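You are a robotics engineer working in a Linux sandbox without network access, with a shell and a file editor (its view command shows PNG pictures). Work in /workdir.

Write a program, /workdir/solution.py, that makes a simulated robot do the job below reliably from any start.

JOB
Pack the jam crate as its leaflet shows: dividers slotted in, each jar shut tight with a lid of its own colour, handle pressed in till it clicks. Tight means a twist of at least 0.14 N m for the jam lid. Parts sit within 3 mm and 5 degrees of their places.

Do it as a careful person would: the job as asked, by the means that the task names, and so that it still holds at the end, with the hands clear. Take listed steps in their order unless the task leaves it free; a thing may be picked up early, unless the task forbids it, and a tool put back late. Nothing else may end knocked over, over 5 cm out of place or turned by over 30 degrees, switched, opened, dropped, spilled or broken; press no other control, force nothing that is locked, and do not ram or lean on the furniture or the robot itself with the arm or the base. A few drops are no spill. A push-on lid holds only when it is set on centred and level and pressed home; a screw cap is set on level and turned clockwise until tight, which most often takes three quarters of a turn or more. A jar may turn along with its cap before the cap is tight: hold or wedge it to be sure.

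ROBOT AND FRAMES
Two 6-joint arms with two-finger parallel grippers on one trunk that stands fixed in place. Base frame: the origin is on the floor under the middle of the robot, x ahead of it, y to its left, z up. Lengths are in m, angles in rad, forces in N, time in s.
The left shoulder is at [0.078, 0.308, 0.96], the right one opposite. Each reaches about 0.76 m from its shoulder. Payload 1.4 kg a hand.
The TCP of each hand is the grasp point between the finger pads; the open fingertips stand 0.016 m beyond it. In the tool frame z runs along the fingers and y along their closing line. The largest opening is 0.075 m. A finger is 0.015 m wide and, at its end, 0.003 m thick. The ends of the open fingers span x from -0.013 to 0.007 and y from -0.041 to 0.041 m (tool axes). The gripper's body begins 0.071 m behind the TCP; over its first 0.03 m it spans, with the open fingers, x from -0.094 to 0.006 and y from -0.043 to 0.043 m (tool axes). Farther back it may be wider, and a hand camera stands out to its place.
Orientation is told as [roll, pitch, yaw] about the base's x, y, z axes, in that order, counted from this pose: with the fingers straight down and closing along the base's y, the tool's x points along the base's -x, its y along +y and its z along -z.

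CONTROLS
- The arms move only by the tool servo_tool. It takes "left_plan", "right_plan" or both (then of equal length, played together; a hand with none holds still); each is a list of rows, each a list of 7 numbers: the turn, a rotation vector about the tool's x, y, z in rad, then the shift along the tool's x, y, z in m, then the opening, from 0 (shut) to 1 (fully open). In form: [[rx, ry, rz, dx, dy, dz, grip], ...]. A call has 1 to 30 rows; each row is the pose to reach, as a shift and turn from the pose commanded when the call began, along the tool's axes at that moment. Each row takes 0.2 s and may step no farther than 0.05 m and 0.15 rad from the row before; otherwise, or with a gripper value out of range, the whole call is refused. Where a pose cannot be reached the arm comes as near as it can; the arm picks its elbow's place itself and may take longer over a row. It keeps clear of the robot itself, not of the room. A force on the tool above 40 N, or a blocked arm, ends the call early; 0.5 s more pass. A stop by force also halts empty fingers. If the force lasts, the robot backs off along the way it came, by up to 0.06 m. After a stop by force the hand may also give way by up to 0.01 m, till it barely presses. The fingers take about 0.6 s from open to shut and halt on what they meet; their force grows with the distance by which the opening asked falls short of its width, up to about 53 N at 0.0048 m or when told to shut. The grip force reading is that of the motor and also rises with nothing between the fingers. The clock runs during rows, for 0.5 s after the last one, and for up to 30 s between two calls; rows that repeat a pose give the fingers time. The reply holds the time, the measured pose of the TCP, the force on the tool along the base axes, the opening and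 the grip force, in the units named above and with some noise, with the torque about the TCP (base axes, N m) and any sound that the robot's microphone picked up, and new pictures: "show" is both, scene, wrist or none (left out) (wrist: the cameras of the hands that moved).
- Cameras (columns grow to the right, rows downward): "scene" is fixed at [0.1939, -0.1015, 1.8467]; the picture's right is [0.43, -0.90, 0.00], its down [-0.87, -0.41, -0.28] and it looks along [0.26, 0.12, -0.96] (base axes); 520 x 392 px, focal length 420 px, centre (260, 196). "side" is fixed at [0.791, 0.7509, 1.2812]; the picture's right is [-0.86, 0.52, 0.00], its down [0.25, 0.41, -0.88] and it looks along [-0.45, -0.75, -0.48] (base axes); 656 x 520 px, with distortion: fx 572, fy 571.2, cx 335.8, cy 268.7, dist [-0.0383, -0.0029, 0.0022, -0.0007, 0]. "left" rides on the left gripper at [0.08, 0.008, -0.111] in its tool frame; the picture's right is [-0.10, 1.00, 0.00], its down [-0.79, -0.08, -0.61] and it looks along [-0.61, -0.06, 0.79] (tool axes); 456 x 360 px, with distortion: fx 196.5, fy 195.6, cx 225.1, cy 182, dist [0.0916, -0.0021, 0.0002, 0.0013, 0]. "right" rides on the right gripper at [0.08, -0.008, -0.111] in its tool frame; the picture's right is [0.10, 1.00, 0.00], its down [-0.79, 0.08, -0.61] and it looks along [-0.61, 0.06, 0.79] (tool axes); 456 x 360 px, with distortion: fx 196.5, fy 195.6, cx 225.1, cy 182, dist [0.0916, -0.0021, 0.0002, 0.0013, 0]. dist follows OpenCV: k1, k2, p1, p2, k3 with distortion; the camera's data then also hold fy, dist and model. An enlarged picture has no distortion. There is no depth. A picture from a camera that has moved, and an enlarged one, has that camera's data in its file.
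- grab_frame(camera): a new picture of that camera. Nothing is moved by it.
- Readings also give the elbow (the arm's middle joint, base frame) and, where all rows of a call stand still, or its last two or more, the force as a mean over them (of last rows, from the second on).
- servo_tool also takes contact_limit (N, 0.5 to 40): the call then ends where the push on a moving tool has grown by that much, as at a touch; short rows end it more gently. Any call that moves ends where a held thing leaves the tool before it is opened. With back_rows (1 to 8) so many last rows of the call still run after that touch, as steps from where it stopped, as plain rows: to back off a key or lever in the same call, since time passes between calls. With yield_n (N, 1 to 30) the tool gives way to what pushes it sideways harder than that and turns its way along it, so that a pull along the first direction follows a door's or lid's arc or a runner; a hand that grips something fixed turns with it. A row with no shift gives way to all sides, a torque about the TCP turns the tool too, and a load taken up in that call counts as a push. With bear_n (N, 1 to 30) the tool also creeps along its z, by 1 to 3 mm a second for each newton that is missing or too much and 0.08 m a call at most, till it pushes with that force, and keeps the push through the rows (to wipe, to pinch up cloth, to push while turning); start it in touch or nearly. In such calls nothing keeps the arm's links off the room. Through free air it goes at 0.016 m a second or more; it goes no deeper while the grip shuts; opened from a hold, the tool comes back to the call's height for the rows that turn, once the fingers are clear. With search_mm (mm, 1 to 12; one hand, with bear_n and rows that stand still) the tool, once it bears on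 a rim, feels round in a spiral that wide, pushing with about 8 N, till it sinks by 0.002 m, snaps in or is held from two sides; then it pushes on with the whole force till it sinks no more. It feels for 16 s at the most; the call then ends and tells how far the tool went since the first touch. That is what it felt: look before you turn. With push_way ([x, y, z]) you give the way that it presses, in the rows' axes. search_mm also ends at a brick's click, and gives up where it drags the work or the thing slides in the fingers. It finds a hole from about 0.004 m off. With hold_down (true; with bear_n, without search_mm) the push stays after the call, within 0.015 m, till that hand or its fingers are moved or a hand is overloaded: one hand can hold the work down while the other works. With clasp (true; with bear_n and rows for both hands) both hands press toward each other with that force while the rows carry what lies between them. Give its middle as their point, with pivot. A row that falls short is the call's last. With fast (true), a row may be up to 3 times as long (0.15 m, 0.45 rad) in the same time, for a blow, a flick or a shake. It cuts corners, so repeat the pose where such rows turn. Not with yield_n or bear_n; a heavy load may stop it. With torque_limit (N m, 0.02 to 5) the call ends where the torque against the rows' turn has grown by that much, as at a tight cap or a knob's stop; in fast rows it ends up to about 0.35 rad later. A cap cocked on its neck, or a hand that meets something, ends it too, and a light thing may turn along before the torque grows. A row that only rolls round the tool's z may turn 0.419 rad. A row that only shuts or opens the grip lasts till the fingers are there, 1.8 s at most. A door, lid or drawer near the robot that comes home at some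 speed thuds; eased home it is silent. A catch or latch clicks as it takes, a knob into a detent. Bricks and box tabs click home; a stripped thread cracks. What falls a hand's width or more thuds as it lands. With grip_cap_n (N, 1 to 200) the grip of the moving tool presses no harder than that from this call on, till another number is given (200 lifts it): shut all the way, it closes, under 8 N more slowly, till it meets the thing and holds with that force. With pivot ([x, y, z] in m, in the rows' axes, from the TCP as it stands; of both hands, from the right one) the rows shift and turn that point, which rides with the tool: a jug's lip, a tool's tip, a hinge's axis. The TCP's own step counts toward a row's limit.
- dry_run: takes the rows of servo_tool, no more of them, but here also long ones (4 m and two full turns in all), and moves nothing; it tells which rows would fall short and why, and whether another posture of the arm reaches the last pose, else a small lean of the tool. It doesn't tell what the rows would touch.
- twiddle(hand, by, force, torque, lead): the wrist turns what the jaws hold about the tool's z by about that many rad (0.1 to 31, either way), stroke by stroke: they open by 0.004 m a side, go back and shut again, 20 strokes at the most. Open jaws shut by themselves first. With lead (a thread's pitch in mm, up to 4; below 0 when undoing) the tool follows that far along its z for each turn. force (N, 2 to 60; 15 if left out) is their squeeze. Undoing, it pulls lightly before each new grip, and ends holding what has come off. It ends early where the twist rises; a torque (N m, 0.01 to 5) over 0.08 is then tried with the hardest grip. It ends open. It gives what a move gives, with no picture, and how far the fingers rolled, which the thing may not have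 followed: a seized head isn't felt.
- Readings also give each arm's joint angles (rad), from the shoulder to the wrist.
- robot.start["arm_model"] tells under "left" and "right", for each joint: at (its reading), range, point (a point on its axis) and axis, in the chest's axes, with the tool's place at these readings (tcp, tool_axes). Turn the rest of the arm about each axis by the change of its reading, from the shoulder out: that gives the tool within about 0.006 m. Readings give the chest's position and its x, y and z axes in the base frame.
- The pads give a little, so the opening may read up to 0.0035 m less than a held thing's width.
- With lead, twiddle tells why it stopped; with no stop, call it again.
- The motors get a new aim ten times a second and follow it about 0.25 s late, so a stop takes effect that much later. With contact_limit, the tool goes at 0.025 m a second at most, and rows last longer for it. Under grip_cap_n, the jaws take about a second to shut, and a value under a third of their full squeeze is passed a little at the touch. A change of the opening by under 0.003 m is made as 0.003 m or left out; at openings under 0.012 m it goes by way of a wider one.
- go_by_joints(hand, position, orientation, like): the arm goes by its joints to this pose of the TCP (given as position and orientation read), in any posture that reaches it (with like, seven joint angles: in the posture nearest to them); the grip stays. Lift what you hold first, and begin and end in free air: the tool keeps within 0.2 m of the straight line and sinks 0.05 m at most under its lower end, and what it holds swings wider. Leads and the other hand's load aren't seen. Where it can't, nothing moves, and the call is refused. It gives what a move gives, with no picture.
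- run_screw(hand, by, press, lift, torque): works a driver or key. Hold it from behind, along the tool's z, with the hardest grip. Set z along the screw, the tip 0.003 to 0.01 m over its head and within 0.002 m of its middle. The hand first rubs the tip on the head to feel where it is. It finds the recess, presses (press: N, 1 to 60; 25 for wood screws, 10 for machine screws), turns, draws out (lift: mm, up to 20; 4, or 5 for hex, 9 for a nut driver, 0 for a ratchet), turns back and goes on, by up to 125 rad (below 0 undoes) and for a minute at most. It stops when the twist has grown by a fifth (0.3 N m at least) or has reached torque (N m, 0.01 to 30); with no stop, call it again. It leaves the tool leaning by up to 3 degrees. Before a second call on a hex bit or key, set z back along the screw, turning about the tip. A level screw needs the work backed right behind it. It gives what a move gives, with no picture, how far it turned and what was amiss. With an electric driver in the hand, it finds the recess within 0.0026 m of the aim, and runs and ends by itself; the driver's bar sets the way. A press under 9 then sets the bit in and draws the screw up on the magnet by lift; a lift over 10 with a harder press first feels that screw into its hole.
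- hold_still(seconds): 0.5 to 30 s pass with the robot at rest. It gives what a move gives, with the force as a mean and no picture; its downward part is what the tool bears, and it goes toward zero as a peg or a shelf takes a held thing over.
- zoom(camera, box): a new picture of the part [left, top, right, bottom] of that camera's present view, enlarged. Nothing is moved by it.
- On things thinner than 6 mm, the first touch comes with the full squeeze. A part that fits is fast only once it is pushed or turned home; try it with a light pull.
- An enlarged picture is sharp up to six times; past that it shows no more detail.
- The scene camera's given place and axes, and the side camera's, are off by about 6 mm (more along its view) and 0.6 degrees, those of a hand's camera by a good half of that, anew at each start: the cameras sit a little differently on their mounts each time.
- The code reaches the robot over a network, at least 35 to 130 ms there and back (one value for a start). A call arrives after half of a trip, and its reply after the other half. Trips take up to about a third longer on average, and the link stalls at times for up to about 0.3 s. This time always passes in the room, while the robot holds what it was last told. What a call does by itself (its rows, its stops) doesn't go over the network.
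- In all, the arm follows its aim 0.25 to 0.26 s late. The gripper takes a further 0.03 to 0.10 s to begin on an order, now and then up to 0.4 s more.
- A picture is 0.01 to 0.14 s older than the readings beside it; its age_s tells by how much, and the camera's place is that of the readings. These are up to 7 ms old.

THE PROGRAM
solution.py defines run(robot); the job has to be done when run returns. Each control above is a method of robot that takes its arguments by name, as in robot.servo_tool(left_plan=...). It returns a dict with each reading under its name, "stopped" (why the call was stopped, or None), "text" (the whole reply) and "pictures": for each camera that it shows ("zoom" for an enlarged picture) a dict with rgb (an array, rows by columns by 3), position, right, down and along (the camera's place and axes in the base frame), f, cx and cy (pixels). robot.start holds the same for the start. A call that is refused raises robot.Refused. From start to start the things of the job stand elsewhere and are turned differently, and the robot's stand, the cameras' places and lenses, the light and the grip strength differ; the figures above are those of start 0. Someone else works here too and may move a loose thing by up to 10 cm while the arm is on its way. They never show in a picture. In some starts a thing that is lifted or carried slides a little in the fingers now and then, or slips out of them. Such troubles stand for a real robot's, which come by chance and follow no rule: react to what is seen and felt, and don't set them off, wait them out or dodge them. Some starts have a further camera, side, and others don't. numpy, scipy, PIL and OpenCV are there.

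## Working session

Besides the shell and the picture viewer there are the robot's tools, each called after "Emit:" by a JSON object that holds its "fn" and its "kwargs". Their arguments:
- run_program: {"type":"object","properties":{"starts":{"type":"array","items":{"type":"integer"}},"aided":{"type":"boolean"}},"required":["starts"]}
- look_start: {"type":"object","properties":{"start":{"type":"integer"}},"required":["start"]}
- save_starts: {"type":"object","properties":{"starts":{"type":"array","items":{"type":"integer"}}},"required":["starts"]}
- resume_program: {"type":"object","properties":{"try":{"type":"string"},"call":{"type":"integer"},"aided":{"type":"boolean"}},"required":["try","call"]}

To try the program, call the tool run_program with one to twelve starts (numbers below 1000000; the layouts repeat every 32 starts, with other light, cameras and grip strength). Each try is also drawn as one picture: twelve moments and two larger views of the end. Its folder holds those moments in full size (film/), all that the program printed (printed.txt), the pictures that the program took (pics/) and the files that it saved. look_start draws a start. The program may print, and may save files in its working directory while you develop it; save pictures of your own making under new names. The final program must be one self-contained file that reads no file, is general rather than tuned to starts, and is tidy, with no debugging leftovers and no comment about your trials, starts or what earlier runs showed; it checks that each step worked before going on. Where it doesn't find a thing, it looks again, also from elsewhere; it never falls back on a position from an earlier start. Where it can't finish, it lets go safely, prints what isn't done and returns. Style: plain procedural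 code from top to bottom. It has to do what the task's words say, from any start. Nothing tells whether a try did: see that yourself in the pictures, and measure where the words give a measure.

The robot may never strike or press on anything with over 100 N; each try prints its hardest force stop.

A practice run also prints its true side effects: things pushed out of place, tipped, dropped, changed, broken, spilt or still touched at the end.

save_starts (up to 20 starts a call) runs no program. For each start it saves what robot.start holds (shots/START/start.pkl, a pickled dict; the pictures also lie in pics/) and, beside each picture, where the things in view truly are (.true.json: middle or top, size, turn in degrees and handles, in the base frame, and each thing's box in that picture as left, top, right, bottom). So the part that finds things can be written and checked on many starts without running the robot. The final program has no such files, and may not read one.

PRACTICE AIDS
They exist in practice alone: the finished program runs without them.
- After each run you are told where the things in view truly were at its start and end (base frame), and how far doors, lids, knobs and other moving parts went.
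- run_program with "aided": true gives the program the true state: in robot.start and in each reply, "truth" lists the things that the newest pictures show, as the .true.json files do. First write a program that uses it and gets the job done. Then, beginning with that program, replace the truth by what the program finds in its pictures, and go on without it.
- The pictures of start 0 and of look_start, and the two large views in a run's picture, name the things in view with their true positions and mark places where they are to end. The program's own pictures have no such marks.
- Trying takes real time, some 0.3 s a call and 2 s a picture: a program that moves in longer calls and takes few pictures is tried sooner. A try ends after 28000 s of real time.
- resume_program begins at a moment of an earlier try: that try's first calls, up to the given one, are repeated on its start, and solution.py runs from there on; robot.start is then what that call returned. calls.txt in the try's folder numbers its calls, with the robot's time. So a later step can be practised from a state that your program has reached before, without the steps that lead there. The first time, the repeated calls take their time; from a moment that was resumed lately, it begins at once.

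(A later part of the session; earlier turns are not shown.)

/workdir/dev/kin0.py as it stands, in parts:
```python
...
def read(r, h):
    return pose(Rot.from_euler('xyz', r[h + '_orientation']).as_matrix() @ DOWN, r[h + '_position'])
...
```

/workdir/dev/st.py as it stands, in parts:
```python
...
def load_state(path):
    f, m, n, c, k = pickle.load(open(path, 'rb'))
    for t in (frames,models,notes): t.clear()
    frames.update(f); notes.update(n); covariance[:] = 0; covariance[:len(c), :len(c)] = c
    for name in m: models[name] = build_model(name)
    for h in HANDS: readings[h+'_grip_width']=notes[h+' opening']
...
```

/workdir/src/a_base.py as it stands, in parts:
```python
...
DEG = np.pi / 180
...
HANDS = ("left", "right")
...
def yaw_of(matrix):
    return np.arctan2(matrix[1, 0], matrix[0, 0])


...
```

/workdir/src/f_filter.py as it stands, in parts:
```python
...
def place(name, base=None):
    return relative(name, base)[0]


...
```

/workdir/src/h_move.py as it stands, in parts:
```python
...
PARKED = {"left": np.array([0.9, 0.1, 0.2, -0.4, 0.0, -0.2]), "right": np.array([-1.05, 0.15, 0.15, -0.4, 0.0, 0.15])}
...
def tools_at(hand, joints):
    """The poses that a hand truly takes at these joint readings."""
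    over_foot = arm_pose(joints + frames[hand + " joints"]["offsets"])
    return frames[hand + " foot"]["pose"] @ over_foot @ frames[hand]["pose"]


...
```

```bash
cd /workdir; awk '/PLAN handle -> crate/{f=1} f' runs/040_start50/trace.txt | grep -E "lower|settled|SLIP|entered|scene handle" | cut -c1-130 | head -64
```

```text
[1245 1169s] fit scene handle q 0.72 n 25 moved [-0.   0.3  0.  -3.5  0.1  2.7] other 0.72 
[1252 1172s] fit scene handle q 0.85 n 22 moved [ 0.   2.4  0.2 -6.  -0.3  0.6] other 0.59 
[1252 1172s] SLIPPED handle
[1254 1175s] settled [ 0.1  0.1 -0.2 -0.4 -0.1 31.9]
[1255 1176s] lower [-0.2 -0.3 -0.  -0.2  0.  32.1] lag 3.2 [4.7, 4.4, 2.7]
[1256 1177s] lower [-0.1 -0.2 -0.  -0.2  0.2 32. ] lag 6.1 [11.7, 7.9, 3.3]
[1257 1178s] lower [-0.  -0.1  0.   0.1  0.3 31.1] lag 8.3 [-1.1, -1.0, 1.7]
[1266 1181s] fit scene handle q 0.64 n 21 moved [-0.4  2.7  0.2 -6.6 -0.5 -0.7] other 0.53 
[1266 1181s] SLIPPED handle
[1272 1184s] fit scene handle q 0.61 n 17 moved [ 0.   2.3  0.1 -5.8  0.   1.5] other 0.41 
[1272 1184s] SLIPPED handle
[1278 1190s] settled [ 0.   0.   0.  -0.   0.5 31.6]
[1279 1191s] lower [ 0.1  0.1  0.  -0.2  0.8 31.4] lag 2.8 [3.8, 3.1, 3.2]
[1280 1192s] lower [ 0.1  0.1  0.1 -0.2  0.6 31. ] lag 5.4 [1.3, 2.4, 2.8]
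[1281 1193s] lower [-0.2 -0.2 -0.4  1.  -0.4 30.5] lag 7.9 [1.2, 2.1, 3.9]
[1282 1194s] lower [-0.3 -0.3 -0.3  1.3 -0.9 29.7] lag 10.0 [-2.2, -0.2, 2.8]
[1291 1197s] fit scene handle q 0.55 n 24 moved [-0.   0.4 -0.2 -2.5  0.5  1.4] other 0.56 
[1298 1201s] fit scene handle q 0.51 n 20 moved [-0.2  2.4  0.4 -5.4 -0.8  1.9] other 0.34 
[1298 1201s] SLIPPED handle
[1304 1207s] settled [-0.2  0.  -0.2 -0.8  0.1 32.6]
[1305 1208s] lower [-0.2 -0.  -0.2 -0.5 -0.3 32.7] lag 3.1 [-2.1, -1.7, 0.1]
[1306 1209s] lower [-0.3 -0.2  0.   0.1 -0.2 32.7] lag 6.1 [3.5, 1.7, 3.0]
[1307 1210s] lower [ 0.1  0.1  0.1  0.4 -0.1 31.8] lag 8.2 [-1.4, -1.9, 1.6]
[1316 1213s] fit scene handle q 0.56 n 19 moved [ -0.1   4.3   0.3 -10.4  -0.6   1.8] other 0.00 
[1316 1213s] SLIPPED handle
[1323 1217s] fit scene handle q 0.00 n 4 moved [0. 0. 0. 0. 0. 0.] other 0.00 REJECTED
[1333 1226s] settled [-0.4 -0.1 -0.1  0.8 -2.2 34.6]
[1334 1227s] lower [ 0.2 -0.   0.4  0.5  0.9 32.3] lag 0.7 [-3.2, -0.8, -0.7]
[1335 1228s] lower [-0.  -0.3 -0.1  1.   0.1 28.5] lag -0.0 [-9.5, -6.7, -2.3]
[1336 1228s] lower [ 0.  -0.2  0.1  0.9 -0.2 28.7] lag 3.2 [-2.5, -1.6, 0.6]
[1337 1229s] lower [-0.1 -0.2 -0.1  0.4 -0.4 28.7] lag 6.1 [6.8, 4.2, 3.1]
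[1338 1230s] lower [-0.4 -0.3 -0.1  0.7 -0.9 28.6] lag 9.0 [6.8, 4.1, 3.6]
[1347 1233s] fit scene handle q 0.38 n 25 moved [-0.1 -0.1 -0.1 -4.4  0.1  2.1] other 0.39 
[1354 1237s] fit scene handle q 0.29 n 27 moved [ 0.   0.2  0.  -4.2  0.   4.3] other 0.38 REJECTED
[1360 1242s] settled [ 0.1  0.2 -0.1 -0.9  0.4 30.6]
[1361 1243s] lower [ 0.1  0.2 -0.  -1.1  0.5 29.1] lag 1.5 [3.0, 1.3, 0.8]
[1362 1244s] lower [ 0.1  0.2 -0.  -0.9  0.5 28.7] lag 4.1 [1.0, -0.3, 0.6]
[1363 1245s] lower [ 0.1  0.2 -0.  -0.8  0.6 28.2] lag 6.6 [1.7, -0.7, 1.6]
[1364 1246s] lower [-0.1 -0.6 -0.2  3.  -0.2 25.3] lag 6.7 [10.6, 6.6, 3.8]
[1365 1246s] lower [-0.1 -0.6 -0.2  3.  -0.3 24.1] lag 8.5 [-6.3, -3.6, 0.2]
[1368 1248s] SLIPPED handle
[1374 1250s] fit scene handle q 0.00 n 6 moved [0. 0. 0. 0. 0. 0.] other 0.00 REJECTED
[1381 1254s] fit scene handle q 0.79 n 11 moved [-0.2  0.1  0.3 -0.3 -1.   0.2] other 0.79 
[1384 1257s] settled [ 0.1  0.1 -0.1 -0.6  0.4 31.3]
[1385 1258s] lower [ 0.2  0.1 -0.1 -0.4  0.6 30.9] lag 2.6 [-1.5, -1.5, 1.3]
[1386 1259s] lower [-0.4 -0.2  0.   1.5 -2.6 30.7] lag 5.4 [10.4, 6.3, 5.0]
[1387 1259s] lower [-0.7 -0.4  0.   1.3 -2.5 30.2] lag 7.9 [1.7, 1.2, 3.0]
[1388 1260s] lower [-0.5 -0.2 -0.   1.1 -2.3 29.3] lag 10.0 [-3.4, -3.5, 0.5]
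[1396 1269s] SLIPPED handle
[1398 1269s] fit scene handle q 0.82 n 117 moved [-1.4  1.2  0.1 13.6 -2.1  0.3] other 0.13 
[1398 1269s] SLIPPED handle
[1405 1272s] fit scene handle q 0.82 n 102 moved [-0.3  0.2  0.1 -1.8 -1.1  0.5] other 0.82 
[1408 1276s] settled [ 0.   0.2  0.2  0.1  0.5 15. ]
[1409 1276s] lower [ 0.2 -0.1 -0.   1.4  1.  14.3] lag 2.3 [2.6, 0.2, 0.7]
[1410 1277s] lower [-0.1 -0.2 -0.3  0.4 -0.4 11.5] lag 2.5 [1.5, 0.9, 1.5]
[1411 1278s] lower [-0.  -0.4 -0.1  0.1 -0.1 10.6] lag 4.6 [0.8, -0.1, 0.6]
[1412 1279s] lower [ 0.   0.  -0.1 -0.7 -0.1  7.2] lag 4.1 [0.3, 0.5, 2.6]
[1413 1279s] lower [ 0.   0.  -0.2  0.2 -0.   4.7] lag 4.6 [-0.5, -0.1, 0.3]
[1449 1310s] fit scene handle q 0.63 n 15 moved [-0.1  0.   0.1 -0.2 -0.3  0.3] other 0.53 
[1456 1314s] fit scene handle q 0.63 n 20 moved [ 0.   0.2 -0.  -2.5  0.2  2.1] other 0.69 
[1460 1318s] settled [ 0.  -0.1  0.1  0.7  0.4 31.6]
[1461 1319s] lower [ 0.1  0.4 -0.5 -1.9  0.1 28.3] lag -0.3 [-9.8, -6.8, -3.5]
[1462 1320s] lower [-0.   0.3 -0.  -1.6 -0.5 25.1] lag -0.5 [2.3, 0.9, -1.0]
[1463 1321s] lower [ 0.1 -0.   0.3 -0.3  0.9 20.8] lag -1.8 [-3.3, -3.0, -1.0]
```

```bash
cd /workdir; cat dev/trace.py; cat dev/st.py; cat build.py; sed -n 170,260p src/i_plan.py
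```

```text
import pickle, os, time, sys, json
LOG = open('trace.txt', 'w'); NCALL = [0]; FITS = []
np.set_printoptions(precision=1, suppress=True, linewidth=200)
def say(*a):
    print('[%d %.0fs]' % (NCALL[0], readings.get('t', 0)), *a, file=LOG, flush=True)
def tw(T):
    t = to_twist(T); return np.r_[t[:3] / DEG, t[3:] / MM]
class Traced:
    def __init__(s, robot):
        s.robot = robot; s.start = robot.start; s.Refused = robot.Refused
    def __getattr__(s, name):
        f = getattr(s.robot, name)
        def g(**k):
            r = f(**k); NCALL[0] += 1
            opts = {a: b for a, b in k.items() if not a.endswith('plan')}
            if r.get('truth'): notes['truth'] = {**notes.get('truth', {}), NCALL[0]: r['truth']}
            extra = [l for l in r['text'].splitlines() if not l.startswith(('left', 'right', 'chest', 't:', 'stops so far', 'truth'))] if name != 'zoom' and name != 'grab_frame' else []
            if name != 'zoom' and (opts or extra or r.get('stopped')):
                h = k.get('hand') or ('left' if 'left_plan' in k else 'right')
                say('   call', name, opts, 'F', r.get(h + '_wrist_force'), 'M', r.get(h + '_wrist_torque'), 'w', r.get(h + '_grip_width'), str(r.get('stopped'))[:75], [e[:200] for e in extra if not r.get('stopped') or r['stopped'][:30] not in e])
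            return r
        return g
_fit_view, _fit_model = fit_view, fit_model
LAST = {}; DRY = {}
def fit_model(view, model, placed, cov, others):
    out = _fit_model(view, model, placed, cov, others)
    LAST.setdefault('first', (placed, cov)); LAST.update(placed=placed @ from_twist(out[0]), others=others, model=model, info=out[1])
    return out
def fit_view(view, name, least):
    LAST.clear(); q = _fit_view(view, name, least)
    if least == np.inf or (q < least and DRY.get("n") == NCALL[0] and not DRY.get("wide")):
        DRY.update(n=NCALL[0], wide=least != np.inf, q=q); return q
    i, cue, w = visible_edges(view, LAST['model'], LAST['placed'], LAST['others'])
    im = cv2.resize(view['image'][:, :, ::-1].clip(0, 255).astype(np.uint8), None, fx=1.5, fy=1.5, interpolation=cv2.INTER_CUBIC)
    for u, c in zip(project(view, carry(LAST['placed'], LAST['model']['point'][i])), cue.any(1)):
        cv2.circle(im, (int(((u[0] + .5) * 1.5 - .5) * 16), int(((u[1] + .5) * 1.5 - .5) * 16)), 14, (0, 255, 0) if c else (255, 0, 255), -1, cv2.LINE_AA, 4)
    cv2.putText(im, '%d %s %.2f' % (NCALL[0], name, q), (4, 18), 0, .6, (0, 255, 255), 2)
    cv2.imwrite('raw%04d.jpg' % NCALL[0], view['image'][:, :, ::-1].clip(0, 255).astype(np.uint8), [cv2.IMWRITE_JPEG_QUALITY, 96])
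    cv2.imwrite('fit%04d.jpg' % NCALL[0], im, [cv2.IMWRITE_JPEG_QUALITY, 80])
    d = inverse(LAST['first'][0]) @ LAST['placed']
    say('fit', view['camera'][:5], name, 'q %.2f' % q, 'n', len(i), 'moved', tw(d), 'other %.2f' % DRY['q'] if DRY.get('n') == NCALL[0] else '', '' if q >= least else 'REJECTED')
    FITS.append(dict(n=NCALL[0], name=name, camera=view['camera'], q=q, placed=LAST['placed'], info=LAST['info'], first=LAST['first'], f=view['f'], centre=view['centre'], arms=view['arms'],
                     read={h: frames[h + ' joints']['read'] for h in HANDS}, width={h: readings[h + '_grip_width'] for h in HANDS}, parent=frames[name]['parent'],
                     others={o: place(o, view['camera']) for o in [*models, *HANDS] if o != name}, racked=list(notes['racked']), slotted=dict(notes['slotted'])))
    return q
def checkpoint():
    pickle.dump((frames, list(models), {k: v for k, v in notes.items()}, covariance, NCALL[0]), open('state%04d.pkl' % NCALL[0], 'wb')); say('checkpoint'); pickle.dump(FITS, open('fits.pkl', 'wb')) 
def restore(robot, path):
    f, m, n, c, k = pickle.load(open(path, 'rb')); frames.update(f); notes.update(n); notes['calibrated'] = True; notes.setdefault('failed', {h: [] for h in HANDS}); notes.setdefault('tints', {n: np.array(TINTS[colour_of(n)], float) for n in JARS + LIDS}); covariance[:] = 0; covariance[:len(c), :len(c)] = c; NCALL[0] = k
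    for name in m: models[name] = build_model(name)
    for h in HANDS: frames[h + ' joints'].setdefault('trail', np.zeros(6))
    if 'left_position' in robot.start: note(robot.start)
def snap(robot, camera, points, tag):
    p = take_view(robot, camera, np.array(points))
    if p is not None: cv2.imwrite('snap%04d_%s.jpg' % (NCALL[0], tag), p['image'][:, :, ::-1].clip(0, 255).astype(np.uint8))
import sys; sys.path.insert(0,'/workdir'); sys.path.insert(0,'/workdir/dev')
import pickle, build, numpy as np
np.set_printoptions(precision=3, suppress=True, linewidth=200)
exec(compile(build.core(),'core','exec'))
def tw(T):
    t = to_twist(T); return np.r_[t[:3] / DEG, t[3:] / MM]
def load_state(path):
    f, m, n, c, k = pickle.load(open(path, 'rb'))
    for t in (frames,models,notes): t.clear()
    frames.update(f); notes.update(n); covariance[:] = 0; covariance[:len(c), :len(c)] = c
    for name in m: models[name] = build_model(name)
    for h in HANDS: readings[h+'_grip_width']=notes[h+' opening']
import json
def load_view(path,camera='scene'):
    j=json.load(open(path+'.json')); im=cv2.imread(path+'.png')[:,:,::-1]
    return {"camera":camera+" camera","image":cv2.GaussianBlur(np.asarray(im,np.float32),(0,0),0.7),"arms":np.zeros((0,4)),"f":j["f"],"centre":np.array([j['cx'],j['cy']])-0.5}
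def say(*a): pass
import glob,sys,re
def core(): return '\n\n\n'.join(open(f).read().strip('\n') for f in sorted(glob.glob('/workdir/src/*.py')))+'\n'
if __name__=='__main__':
    s=core()
    if sys.argv[1:]==['--final']: s=''.join(l for l in s.splitlines(True) if '#DEV' not in l)
    else:
        for f in sys.argv[1:]: s+='\n\n'+open('/workdir/dev/'+f).read()
    open('/workdir/solution.py','w').write(s); compile(s,'solution.py','exec'); print(len(s.splitlines()),'lines')
def plan_righting(name):
    """The best way to stand a tipped jar up (a slight lean rights itself), or first to lay it where a hand can."""
    grasps = grasps_of("tipped")[0]
    spots = [upright(spot, yaw) for spot in free_spots(name, place("crate")) for yaw in HEADINGS[::2]]
    if not spots:
        return None
    homes = [spot @ leaning(lean * DEG) @ inverse(LYING) for spot in spots for lean in (0, 10, 20)]
    standing, lying = new_task(name, None, homes, extras=(0, 1, 4) * len(spots)), new_task(name, None, spots)
    later = np.min([(finishing(hand, lying, grasps) + onward(hand, standing)).min(1) for hand in HANDS], axis=0)
    lying["extras"] = later + 5 + 4 * notes["moved"].count(name)
    return cheapest(map(plan_direct, (standing, lying)))


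def remoteness(where):
    """What it costs to work at the crate in this pose: the right hand brings the handle, either hand the rest."""
    cells = carry(where, np.array([(x, y, 0) for x in CELL_X.values() for y in (-CELL_Y, CELL_Y)]))
    farthest = np.minimum(radial("left", cells), radial("right", cells)).max()
    return ((np.array([radial("right", where[:3, 3]) - 0.48, farthest - 0.51]) / 0.02).clip(0) ** 2).sum()


def choose_crate_goal():
    """Where the crate had best stand, and the jars and lids that are in its way there."""
    now = place("crate")
    loose = [name for name in on_table() if name in JARS + LIDS]
    staying = [ground_plan(name, place(name)) for name in on_table() if name not in ["crate", *loose]]
    fixed = distance_to(np.any([notes["room"] == 0, *staying], axis=0))
    least = np.clip(fixed[ground_plan("crate", now) > 0].min() - GRID, GRID, 15 * MM)
    fixed[cv2.dilate(ground_plan("crate", now), disc(1)) > 0] = np.inf
    centres = np.array([place(name)[:3, 3] for name in loose]).reshape(-1, 3)
    needs = np.array([RADII[kind_of(name)] + 12 * MM for name in loose])
    needs = np.minimum(needs, map_value(distance_to(ground_plan("crate", now)), centres) - GRID)
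    best = remoteness(now) - 2.5 - 2 * notes["moved"].count("crate"), now, []
    for step in itertools.product(np.arange(-0.22, 0.001, 0.01), np.arange(-0.12, 0.061, 0.01)):
        goal = shift(*step) @ now
        cost = remoteness(goal) + 5 * np.linalg.norm(step)
        if cost < best[0] and (carry(goal, models["crate"]["corners"])[:, :2] > notes["mat"][0] + 15 * MM).all():
            swept = ground_plan("crate", now, goal)
            in_way = [name for name, near in zip(loose, map_value(distance_to(swept), centres) < needs) if near]
            if fixed[swept > 0].min() >= least and cost + 1.2 * len(in_way) < best[0]:
                best = cost + 1.2 * len(in_way), goal, in_way
    return best[1:]


def stranded(name):
    """Whether a jar or lid can be taken much better now than once the crate is full."""
    later = min(taking(hand, name, [(PACKED_CRATE, place("crate"))]).min() for hand in HANDS)
    return later > 6 and later > 3 + min(taking(hand, name).min() for hand in HANDS)


def plan_preparation():
    """While the crate holds no jar: draws it within easy reach, and fetches out what it would shut in."""
    goal, in_way = choose_crate_goal()
    if in_way:
        return cheapest(plan_relay(name, goal) for name in in_way)
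    if np.linalg.norm(goal - place("crate")) > MM:
        return plan_direct(new_task("crate", None, [goal]))
    return cheapest(plan_relay(name, goal) for name in on_table()
                    if name in JARS + LIDS and notes["moved"].count(name) < 2 and stranded(name))
```

```bash
cd /workdir; cat src/f_filter.py; cat src/d_fit.py
```

```text
# ---------------------------------------------------------------- what is known: a tree of frames under one filter

frames = {}  # for each frame its parent, its pose there (an arm: its joints) and its slot in the covariance
models = {}  # the shapes of the things whose place is known
readings = {}  # the robot's latest reply
notes = {}  # how far the job has got, and the maps of the table
covariance = np.zeros((6 * 34, 6 * 34))
HAND_DRIFT = np.array([0.4 * DEG, 0.5 * DEG, 0.3 * DEG, 2 * MM, 2 * MM, 2 * MM])


def spread(tilt, yaw, level, height):
    """Standard deviations of a pose, from degrees and mm."""
    return np.array([tilt * DEG, tilt * DEG, yaw * DEG, level * MM, level * MM, height * MM])


def locate(name):
    """A frame's pose in the base frame, and the twist that each of the filter's states gives it."""
    if name is None:
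        return np.eye(4), np.zeros((6, len(covariance)))
    frame = frames[name]
    above, effect = locate(frame["parent"])
    local, own = arm_jacobian(frame["read"] + frame["offsets"]) if "offsets" in frame else (frame["pose"], np.eye(6))
    effect = adjoint(inverse(local)) @ effect
    effect[:, frame["slot"]] = own
    return above @ local, effect


def relative(name, base):
    """Like locate, in the frame of base."""
    (matrix, effect), (base_matrix, base_effect) = locate(name), locate(base)
    matrix = inverse(base_matrix) @ matrix
    return matrix, effect - adjoint(inverse(matrix)) @ base_effect


def place(name, base=None):
    return relative(name, base)[0]


def loosen(name, doubt):
    """Lets a frame have moved by about this twist, along the base axes or, for a held part, those of the pads."""
    slot, parent = frames[name]["slot"], frames[name]["parent"]
    axes = np.kron(np.eye(2), place(name)[:3, :3].T)
    if parent in HANDS and name in models:
        axes = adjoint(place(parent, name) @ shift(*PAD))
    covariance[slot, slot] += axes * doubt ** 2 @ axes.T


def set_frame(name, parent, local, doubt):
    """Starts the estimate of a frame afresh."""
    frame = frames.setdefault(name, {"slot": slice(6 * len(frames), 6 * len(frames) + 6)})
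    frame.update(parent=parent, pose=local)
    covariance[frame["slot"]] = covariance[:, frame["slot"]] = 0
    loosen(name, doubt)


def attach(name, parent):
    """From now on the frame rides with another parent."""
    local, effect = relative(name, parent)
    frames[name].update(parent=parent, pose=local)
    covariance[frames[name]["slot"]] = effect @ covariance
    covariance[:, frames[name]["slot"]] = covariance @ effect.T


def lay_down(name, parent, local, doubt):
    """A frame comes to rest on a level support: only the errors of its level place and its yaw carry over."""
    attach(name, parent)
    frames[name]["pose"] = local
    slot, axes = frames[name]["slot"], np.kron(np.eye(2), place(name)[:3, :3].T)
    level = axes * (0, 0, 1, 1, 1, 0) @ axes.T
    covariance[slot] = level @ covariance[slot]
    covariance[:, slot] = covariance[:, slot] @ level.T
    loosen(name, doubt)


def correct(effect, information, pull, final=True):
    """Takes in a measured twist, given as its information matrix and that matrix times the twist."""
    shared = covariance @ effect.T
    gain = shared @ np.linalg.inv(np.eye(len(effect)) + information @ effect @ shared)
    change = gain @ pull
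    for frame in frames.values():
        if "offsets" in frame:
            frame["offsets"] = frame["offsets"] + change[frame["slot"]]
        else:
            frame["pose"] = frame["pose"] @ from_twist(change[frame["slot"]])
    if final:
        covariance[:] -= gain @ information @ shared.T
        covariance[:] = (covariance + covariance.T) / 2


def on_table():
    return [name for name in models if frames[name]["parent"] is None]


def riding_on(parent):
    return [name for name in models if frames[name]["parent"] == parent]


def root_of(name):
    """The thing on the table that a part stands in, or the part itself."""
    return name if frames[name]["parent"] is None else root_of(frames[name]["parent"])


def note_tool(hand, tool):
    """Takes in a tool pose as the motors read it; the links trail them, and the hand's error changes on the way."""
    arm, frame = frames[hand + " joints"], frames[hand]
    joints = arm_joints(inverse(ARM_FOOT[hand]) @ tool)
    kept = np.exp(-0.5 * np.linalg.norm(joints - arm["read"]))
    trail = np.clip(arm["trail"] + arm["read"] - joints, -BACKLASH, BACKLASH)
    arm.update(read=joints, offsets=arm["offsets"] + trail - arm["trail"], trail=trail)
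    frame["pose"] = from_twist(kept * to_twist(frame["pose"]))
    covariance[frame["slot"]] *= kept
    covariance[:, frame["slot"]] *= kept
    covariance[frame["slot"], frame["slot"]] += np.diag((1 - kept ** 2) * HAND_DRIFT ** 2)


def read_tool(reply, hand):
    rotation = Rotation.from_euler("xyz", reply[hand + "_orientation"]).as_matrix()
    return pose(rotation @ FINGERS_DOWN, reply[hand + "_position"])


def note(reply):
    """Takes in the readings of a move and hands the reply on."""
    readings.update(reply)
    for hand in HANDS:
        note_tool(hand, read_tool(reply, hand))
    return reply


def camera_pose(picture):
    left, _, right = np.linalg.svd(np.transpose([picture[axis] for axis in ("right", "down", "along")]))
    return pose(left @ right, picture["position"])


def set_up_frames(start):
    """Enters the arms and the cameras, each where the robot says it is."""
    for table in (frames, models, readings, notes):
        table.clear()
    readings.update(start)
    notes.update({hand + " opening": start[hand + "_grip_width"] for hand in HANDS})
    notes.update(racked=list(RACK_PLACES), slotted={}, done=[], moved=[], calibrated=False, labels={}, turned={},
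                 tints={}, failed={hand: [] for hand in HANDS}, purple_end=np.array([1, -1, 0]))
    for camera, picture in start["pictures"].items():
        if camera in HANDS:
            tool = read_tool(start, camera)
            mount = inverse(tool) @ camera_pose(picture)
            set_frame(camera + " foot", None, ARM_FOOT[camera], spread(1.5, 1.5, 6, 6))
            set_frame(camera + " joints", camera + " foot", np.eye(4), np.full(6, 2.5 * DEG))
            joints = arm_joints(inverse(ARM_FOOT[camera]) @ tool)
            frames[camera + " joints"].update(read=joints, offsets=np.zeros(6), trail=np.zeros(6))
            set_frame(camera, camera + " joints", np.eye(4), HAND_DRIFT)
            set_frame(camera + " camera", camera, mount, spread(0.3, 0.3, 3, 3))
            frames[camera + " camera"].update(mount=mount, lens=picture)
        else:
            set_frame(camera + " camera", None, camera_pose(picture), spread(0.6, 0.6, 6, 12))
            frames[camera + " camera"].update(lens=picture)
# ---------------------------------------------------------------- fitting a model's edges to a picture

def project(view, points):
    """Pixel places of points given in the camera's frame."""
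    return points[..., :2] / np.maximum(points[..., 2:], 1e-4) * view["f"] + view["centre"]


def sample(image, places):
    places = places.astype(np.float32)
    return cv2.remap(image, places[..., 0], places[..., 1], cv2.INTER_LINEAR, borderMode=cv2.BORDER_REPLICATE)


def visible_edges(view, model, placed, others):
    """The edge points of a model that show, each with the change of colour expected across it.

    placed is the model's pose in the camera's frame, others lists (model, pose) of the things around.
    """
    eye = inverse(placed)[:3, 3]
    ray = model["point"] - eye
    front, back = (ray * model["first"]).sum(1) < 0, (ray * model["second"]).sum(1) < 0
    outline = (front != back) & ~model["hollow"]
    weight = np.where(outline, model["weight"], model["crease"]) * (front | back)
    points = carry(placed, model["point"])
    places = project(view, points)
    inside = ((places > 4) & (places < np.array(view["image"].shape[1::-1]) - 5)).all(1)
    centres, radii = view["arms"][:, None, :3], view["arms"][:, 3:]
    behind_arms = (np.linalg.norm(np.cross(centres, unit(points)), axis=2) < radii + 4 * MM).any(0)
    index = np.flatnonzero((weight > 0) & inside & ~behind_arms & (points[:, 2] > 0.02))
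    outward = unit(model["first"] + model["second"])[index]
    behind = np.tile(np.log(np.add(MAT, 15.0)), (len(index), 1))
    nearest = np.full(len(index), np.inf)
    seen = np.ones(len(index), bool)
    probe = carry(placed, model["point"][index] + 0.3 * MM * outward)
    for thing, where in [(model, placed)] + others:
        to_thing = inverse(where)
        for part in thing["solids"]:
            box = project(view, carry(where, part["corners"]))
            near = np.flatnonzero(((places[index] > box.min(0) - 6) & (places[index] < box.max(0) + 6)).all(1))
            if not part["opaque"] or not len(near):
                continue
            for offset in [0.0] if thing is model else [0.0, 1.5 * MM, -1.5 * MM]:
                rays = (probe[near] + offset * outward[near] @ placed[:3, :3].T) @ where[:3, :3]
                enter, leave = ray_span(part, to_thing[:3, 3], rays)
                hit = (enter < leave) & (leave > 0)
                seen[near] &= ~(hit & (enter < (0.993 if thing is model else 0.97)))
                closer = near[hit & (enter < nearest[near]) & (offset == 0)]
                nearest[closer], behind[closer] = enter[np.searchsorted(near, closer)], part["colour"][0]
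    contrast = (behind - model["colour"][index]) * outline[index, None]
    contrast = contrast - 0.7 * contrast.mean(1, keepdims=True)
    signed = np.linalg.norm(contrast, axis=1) > 0.2
    weight = np.where(signed, weight[index], np.minimum(weight[index], 0.5))
    return index[seen], (unit(contrast) * signed[:, None])[seen], weight[seen]


def edge_candidates(view, places, normals, cues, reach):
    """Offsets (px) and strengths of the likeliest picture edges along each normal."""
    steps = np.arange(-reach - 2, reach + 3)
    across = places[:, None] + steps[:, None] * normals[:, None]
    sideways = 1.5 * normals[:, None, ::-1] * [-1, 1]
    strips = [sample(view["image"], across + k * sideways) for k in (-1, 0, 1)]
    profile = sum(strips) / 3
    slope = np.linalg.norm(profile[:, 2:] - profile[:, :-2], axis=2)
    before, here, after = slope[:, :-2], slope[:, 1:-1], slope[:, 2:]
    askew = np.linalg.norm(strips[2] - strips[0], axis=2)[:, 2:-2]
    jump = np.log((profile[:, 4:] + 15) / (profile[:, :-4] + 15))
    strength = np.where(cues.any(1)[:, None], (jump * cues[:, None]).sum(2) / 0.16, np.linalg.norm(jump, axis=2) / 0.25)
    strength = np.tanh(strength - 0.2) * ((here >= before) & (here > after) & (here > askew) & (here > 4))
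    offsets = steps[2:-2] + 0.5 * (before - after) / np.minimum(before - 2 * here + after, -1e-6)
    best = np.argsort(-strength, axis=1)[:, :3 + reach // 8]
    return np.take_along_axis(offsets, best, 1), np.take_along_axis(strength, best, 1).clip(0)


def edge_equations(view, model, placed, index):
    """Pixel places and outward normals of edge points, and how a twist of the model moves them."""
    points = model["point"][index]
    seen = carry(placed, points)
    places = project(view, seen)
    tangent = unit(project(view, carry(placed, points + 1e-4 * model["tangent"][index])) - places)
    normals = tangent[:, ::-1] * [-1, 1]
    pull = np.c_[normals, -(normals * seen[:, :2]).sum(1) / seen[:, 2]] * view["f"] / seen[:, 2:] @ placed[:3, :3]
    sign = np.where((pull * (model["first"] + model["second"])[index]).sum(1) < 0, -1.0, 1.0)[:, None]
    return places, normals * sign, np.c_[np.cross(points, pull), pull] * sign


def best_match(rows, offsets, strengths, trust, starts, widths, origin):
    """Robust least squares from many starts at once; origin is where the prior is centred."""
    states = starts
    for width in widths:
        error = offsets - (states @ rows.T)[..., None]
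        match = strengths * np.exp(-0.5 * (error / width) ** 2)
        chosen = match.argmax(2)[..., None]
        weights = np.take_along_axis(match, chosen, 2)[..., 0] * trust
        error = np.take_along_axis(error, chosen, 2)[..., 0]
        scores = weights.sum(1) - 0.5 * ((states - origin) ** 2).sum(1)
        weighted = rows.T * (weights / max(1.0, width / 2) ** 2)[:, None]
        information = weighted @ rows
        pull = weighted @ error[..., None] - (states - origin)[..., None]
        states = states + np.linalg.solve(information + np.eye(6), pull)[..., 0]
    best = scores.argmax()
    return states[best], information[best], weights[best]


def fit_model(view, model, placed, covariance, others):
    """Fits a model whose pose in the camera's frame is known up to a twist of that covariance.

    Returns the twist found, its information matrix and the share of the edges that agree with it.
    """
    values, vectors = np.linalg.eigh(covariance)
    basis = vectors * np.sqrt(values.clip(1e-12))
    random = np.random.default_rng(0)
    state = np.zeros(6)
    for scatter in (1.0, 0.4, 0.1, 0.0):
        now = placed @ from_twist(basis @ state)
        index, cues, weight = visible_edges(view, model, now, others)
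        if len(index) < 8:
            return np.zeros(6), np.zeros((6, 6)), 0.0
        places, normals, rows = edge_equations(view, model, now, index)
        rows = rows @ basis
        doubt = scatter * np.percentile(np.linalg.norm(rows, axis=1), 80)
        offsets, strengths = edge_candidates(view, places, normals, cues, int(min(4 + 3 * doubt, 70)))
        fine = max(1.0, 0.25 * MM * view["f"] / np.median(carry(now, model["point"][index])[:, 2]))
        starts = random.normal(size=(int(min(1 + 25 * doubt, 160)), 6)) * scatter
        starts[0] = 0
        widths = np.geomspace(max(fine, doubt / 2.5), fine * (1 + scatter), 9)
        trust = weight / fine ** 2 * min(0.5, 50 / weight.sum())
        step, information, agreed = best_match(rows, offsets, strengths, trust, starts, widths, -state)
        state = state + step
    to_state = np.linalg.inv(basis)
    return basis @ state, to_state.T @ information @ to_state, agreed.sum() / trust.sum()
```

```bash
cd /workdir; cat > /tmp/cr.py <<'E'
exec(open('dev/st.py').read())
import glob
for d in sorted(glob.glob('runs/034_start*')+glob.glob('runs/040_start*')+glob.glob('runs/033_start*')):
    s=sorted(glob.glob(d+'/state*.pkl'))[-1]
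    load_state(s)
    c=place('crate'); r=place('rack')
    print(d[5:], int(d.split('start')[1])%32, c[:2,3], '%.0f'%(yaw_of(c)/DEG), 'rack', r[:2,3], '%.0f'%(yaw_of(r)/DEG))
for h in HANDS: print(tools_at(h,PARKED[h]))
E
python3 /tmp/cr.py; sed -n 1,110p src/i_plan.py
```

```text
033_start102 6 [ 0.479 -0.039] -92 rack [ 0.48  -0.275] 0
033_start105 9 [ 0.464 -0.089] -91 rack [ 0.531 -0.304] 2
033_start108 12 [ 0.434 -0.007] 6 rack [ 0.534 -0.292] -1
033_start13 13 [ 0.473 -0.099] -92 rack [ 0.572 -0.323] 1
033_start15 15 [ 0.496 -0.129] -92 rack [ 0.535 -0.345] 9
033_start66 2 [0.433 0.024] -88 rack [ 0.522 -0.202] -2
033_start68 4 [ 0.467 -0.085] -91 rack [ 0.466 -0.322] 5
033_start71 7 [ 0.434 -0.011] 7 rack [ 0.486 -0.224] 3
033_start75 11 [ 0.449 -0.008] -96 rack [ 0.537 -0.229] -2
033_start79 15 [ 0.494 -0.115] -93 rack [ 0.536 -0.336] 9
033_start8 8 [ 0.481 -0.109] -93 rack [ 0.533 -0.328] -2
033_start97 1 [ 0.498 -0.093] -94 rack [ 0.529 -0.316] 2
034_start224 0 [ 0.498 -0.138] -86 rack [ 0.585 -0.376] 3
034_start225 1 [ 0.505 -0.093] -95 rack [ 0.53  -0.317] 2
034_start226 2 [0.454 0.013] -92 rack [ 0.517 -0.204] -3
034_start227 3 [ 0.456 -0.016] -105 rack [ 0.575 -0.221] 10
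034_start228 4 [ 0.47  -0.089] -91 rack [ 0.465 -0.332] 5
034_start229 5 [ 0.467 -0.033] -99 rack [ 0.52  -0.264] -2
034_start230 6 [ 0.472 -0.035] -94 rack [ 0.473 -0.274] 1
034_start231 7 [ 0.443 -0.006] 6 rack [ 0.483 -0.221] 3
034_start234 10 [ 0.48  -0.103] -95 rack [ 0.477 -0.321] 5
034_start235 11 [0.445 0.001] -90 rack [ 0.538 -0.225] -2
034_start237 13 [ 0.481 -0.119] -89 rack [ 0.575 -0.328] 0
034_start238 14 [ 0.484 -0.033] -87 rack [ 0.574 -0.286] -6
040_start122 26 [ 0.399 -0.081] -91 rack [ 0.371 -0.324] -10
040_start48 16 [ 0.501 -0.132] -108 rack [ 0.565 -0.343] 0
040_start49 17 [ 0.456 -0.005] -95 rack [ 0.471 -0.222] 4
040_start50 18 [0.457 0.006] -87 rack [ 0.47  -0.236] 1
040_start51 19 [ 0.453 -0.016] -92 rack [ 0.526 -0.237] 4
040_start52 20 [ 0.474 -0.096] -97 rack [ 0.457 -0.333] -0
040_start53 21 [ 0.462 -0.008] -91 rack [ 0.475 -0.232] 8
040_start54 22 [ 0.453 -0.004] -90 rack [ 0.494 -0.229] 1
040_start55 23 [ 0.464 -0.05 ] -94 rack [ 0.526 -0.258] 0
040_start56 24 [ 0.448 -0.004] -80 rack [ 0.469 -0.236] 5
040_start57 25 [ 0.456 -0.077] 8 rack [ 0.58  -0.262] 1
040_start59 27 [ 0.463 -0.08 ] -92 rack [ 0.558 -0.307] -1
[[-0.718 -0.688  0.103  0.225]
 [-0.678  0.726  0.12   0.536]
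 [-0.157  0.016 -0.987  0.964]
 [ 0.     0.     0.     1.   ]]
[[-0.659  0.752  0.015  0.2  ]
 [ 0.749  0.657 -0.08  -0.555]
 [-0.07  -0.042 -0.997  0.958]
 [ 0.     0.     0.     1.   ]]
# ---------------------------------------------------------------- choosing a hand and a grasp
# A task names a part, the base that it is to go onto (None: the table) and its possible homes there. At the height
# entry over a home the part first meets the base, and after its way in the base guides it.
# A plan adds a hand, a grasp and their cost.

TIP_CORNERS = np.array([(5.1, 0, 16), (-7.3, 0, 16)]) * MM
PITCHES = np.arange(-30, 51, 5) * DEG  # below zero for jars and lids only: that keeps the camera off the slab
HEADINGS = np.arange(0, 360, 7.5) * DEG
WIDTHS = {"short": 4 * MM, "long": 4 * MM, "jar": 34 * MM, "lid": 39.7 * MM, "handle": 13.8 * MM, "crate": 7 * MM,
          "tipped": 50 * MM}
LIFTS = {"short": 50 * MM, "long": 50 * MM, "jar": 50 * MM, "lid": 35 * MM, "handle": 35 * MM, "crate": 25 * MM,
         "tipped": 50 * MM}
RADII = {"jar": 32 * MM, "lid": 20 * MM, "handle": 100 * MM}
STROKE_STEPS = 10


def pinch(x, y, lowest, yaw, pitch, roll):
    """The tool pose whose pads lie over a point, with the fingertips reaching down to the height lowest."""
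    tool = pose(turn([roll, 0, 0])) @ tool_pose((0, 0, 0), yaw, pitch)
    pad = carry(tool, PAD)
    return shift(x - pad[0], y - pad[1], lowest - carry(tool, TIP_CORNERS)[:, 2].min()) @ tool


def pitch_cost(degrees):
    return ((degrees - 10) / 12) ** 2 if degrees >= 0 else 1 + (degrees / 15) ** 2


@functools.cache
def grasps_of(kind):
    """Tool poses in the frame of a part, each with a cost; the pitch changes fastest."""
    if kind == "tipped":
        grasps = [pinch(x * MM, 0, 14 * MM, yaw, pitch * DEG, 0)
                  for x in (-8, 6) for yaw in (0, np.pi) for pitch in range(-50, 51, 10)]
        return np.array(grasps), np.zeros(len(grasps))
    if kind in ("jar", "lid"):
        ways = [(0, 0, 55 if kind == "jar" else 2.5, yaw, 0, 0) for yaw in HEADINGS]  # clear of a jar's shoulder
    elif kind == "crate":
        ways = [(x, y, 22, yaw, 0, abs(x) / 57) for x in (-57, 0, 57) for y in (-59, 59) for yaw in (0, np.pi)]
        ways += [(x, y, 22, yaw, 0, 1) for x in (-87.1, 87.1) for y in (-35, 35) for yaw in (np.pi / 2, -np.pi / 2)]
    elif kind == "long":
        ways = [(x, 0, lowest, yaw, roll, abs(x) / 20 + abs(roll) / 4 + lowest / 20) for x in (0, -12, 12, -45, 45)
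                for lowest in (19, 23) for yaw in (0, np.pi) for roll in (0, -3, 3, -5, 5)]
    else:
        places, lowest = ((-13, 13), 15) if kind == "short" else ((0, -25, 25), BAR_Z / MM - 11)
        ways = [(x, 0, lowest, yaw, 0, abs(x) / 15) for x in places for yaw in (0, np.pi)]
    options = [(pinch(x * MM, y * MM, lowest * MM, yaw, pitch, roll * DEG), cost + pitch_cost(pitch / DEG))
               for x, y, lowest, yaw, roll, cost in ways for pitch in PITCHES if pitch >= 0 or kind in ("jar", "lid")]
    return tuple(np.array(column) for column in zip(*options))


def ratings(hand, kind, tools, things):
    """What each of these tool poses round a part costs in reach and clearance; infinite where it won't do."""
    room = np.minimum(slack(hand, tools), slack(hand, shift(z=LIFTS[kind]) @ tools))
    gaps, near, balls = np.full(len(tools), -np.inf), room > -0.1, hand_balls(WIDTHS[kind] + 14 * MM)
    if near.any():
        behind_tips = balls[balls[:, 2] < 0]
        over_table = (carry(tools[near], behind_tips[:, :3])[..., 2] - behind_tips[:, 3]).min(1) - TABLE_Z
        gaps[near] = np.minimum(clearance(tools[near], balls, things), over_table) / MM
    costs = 12 * (0.2 - room).clip(0) + 150 * (-room).clip(0) + 0.5 * (7 - gaps).clip(0) + 6 * (1.5 - gaps).clip(0)
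    return np.where(gaps > -2, costs, np.inf)


def taking(hand, name, more=()):
    """What each grasp of a part costs where the part is; those like one that has failed there cost more."""
    grasps, costs = grasps_of(kind_of(name))
    tools = place(name) @ grasps
    for failed in notes["failed"][hand]:
        costs = costs + 3 * np.exp(-((to_twist(inverse(failed) @ tools) / spread(12, 20, 15, 15)) ** 2).sum(1))
    return costs + ratings(hand, kind_of(name), tools, obstacles(name) + list(more))


def finishing(hand, task, grasps):
    """What each grasp (column) costs at each home (row); with a lid on a jar the hand must also turn a whole stroke."""
    name, base = task["name"], task["base"]
    tools = (place(base) @ task["homes"][:, None] @ grasps).reshape(-1, 4, 4)
    costs = ratings(hand, kind_of(name), tools, obstacles(name, base) if base in JARS else obstacles(name))
    costs = costs.reshape(-1, len(grasps)) + np.reshape(task["extras"], (-1, 1))
    if base in JARS:
        wrist, lean = joints_for(hand, tools)[:, 5], np.arccos(-tools[:, 2, 2].clip(-1, 1)) / DEG
        costs = costs + (0.3 * wrist ** 2 + ((lean - 30).clip(0) / 5) ** 2).reshape(costs.shape)
        costs = np.max([np.roll(costs, step, 0) for step in range(STROKE_STEPS + 1)], axis=0)
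    return costs


def begun(task):
    """Whether a task's part has been left in its place without sitting right."""
    return task["base"] is not None and frames[task["name"]]["parent"] == task["base"]


def onward(hand, task):
    """What each grasp costs at its best home; a loose lid can be turned any way, so only the pitch counts there."""
    grasps = grasps_of(kind_of(task["name"]))[0]
    if task["base"] in JARS:
        costs = finishing(hand, task, grasps[:len(PITCHES)])
        return costs.ravel() if begun(task) else np.tile(costs.min(0), len(HEADINGS))
    return finishing(hand, task, grasps).min(0)


def new_task(name, base, homes, entry=0.0, extras=0.0, way_in=5 * MM):
    return {"name": name, "base": base, "homes": np.array(homes), "entry": entry, "extras": extras, "way in": way_in}


def new_plan(task, hand, costs):
    grasps = grasps_of(kind_of(task["name"]))[0]
    return {"task": task, "hand": hand, "cost": costs.min(), "grasp": grasps[costs.argmin()]}


def cheapest(plans):
    possible = [plan for plan in plans if plan and np.isfinite(plan["cost"])]
    return min(possible, key=lambda plan: plan["cost"], default=None)
```

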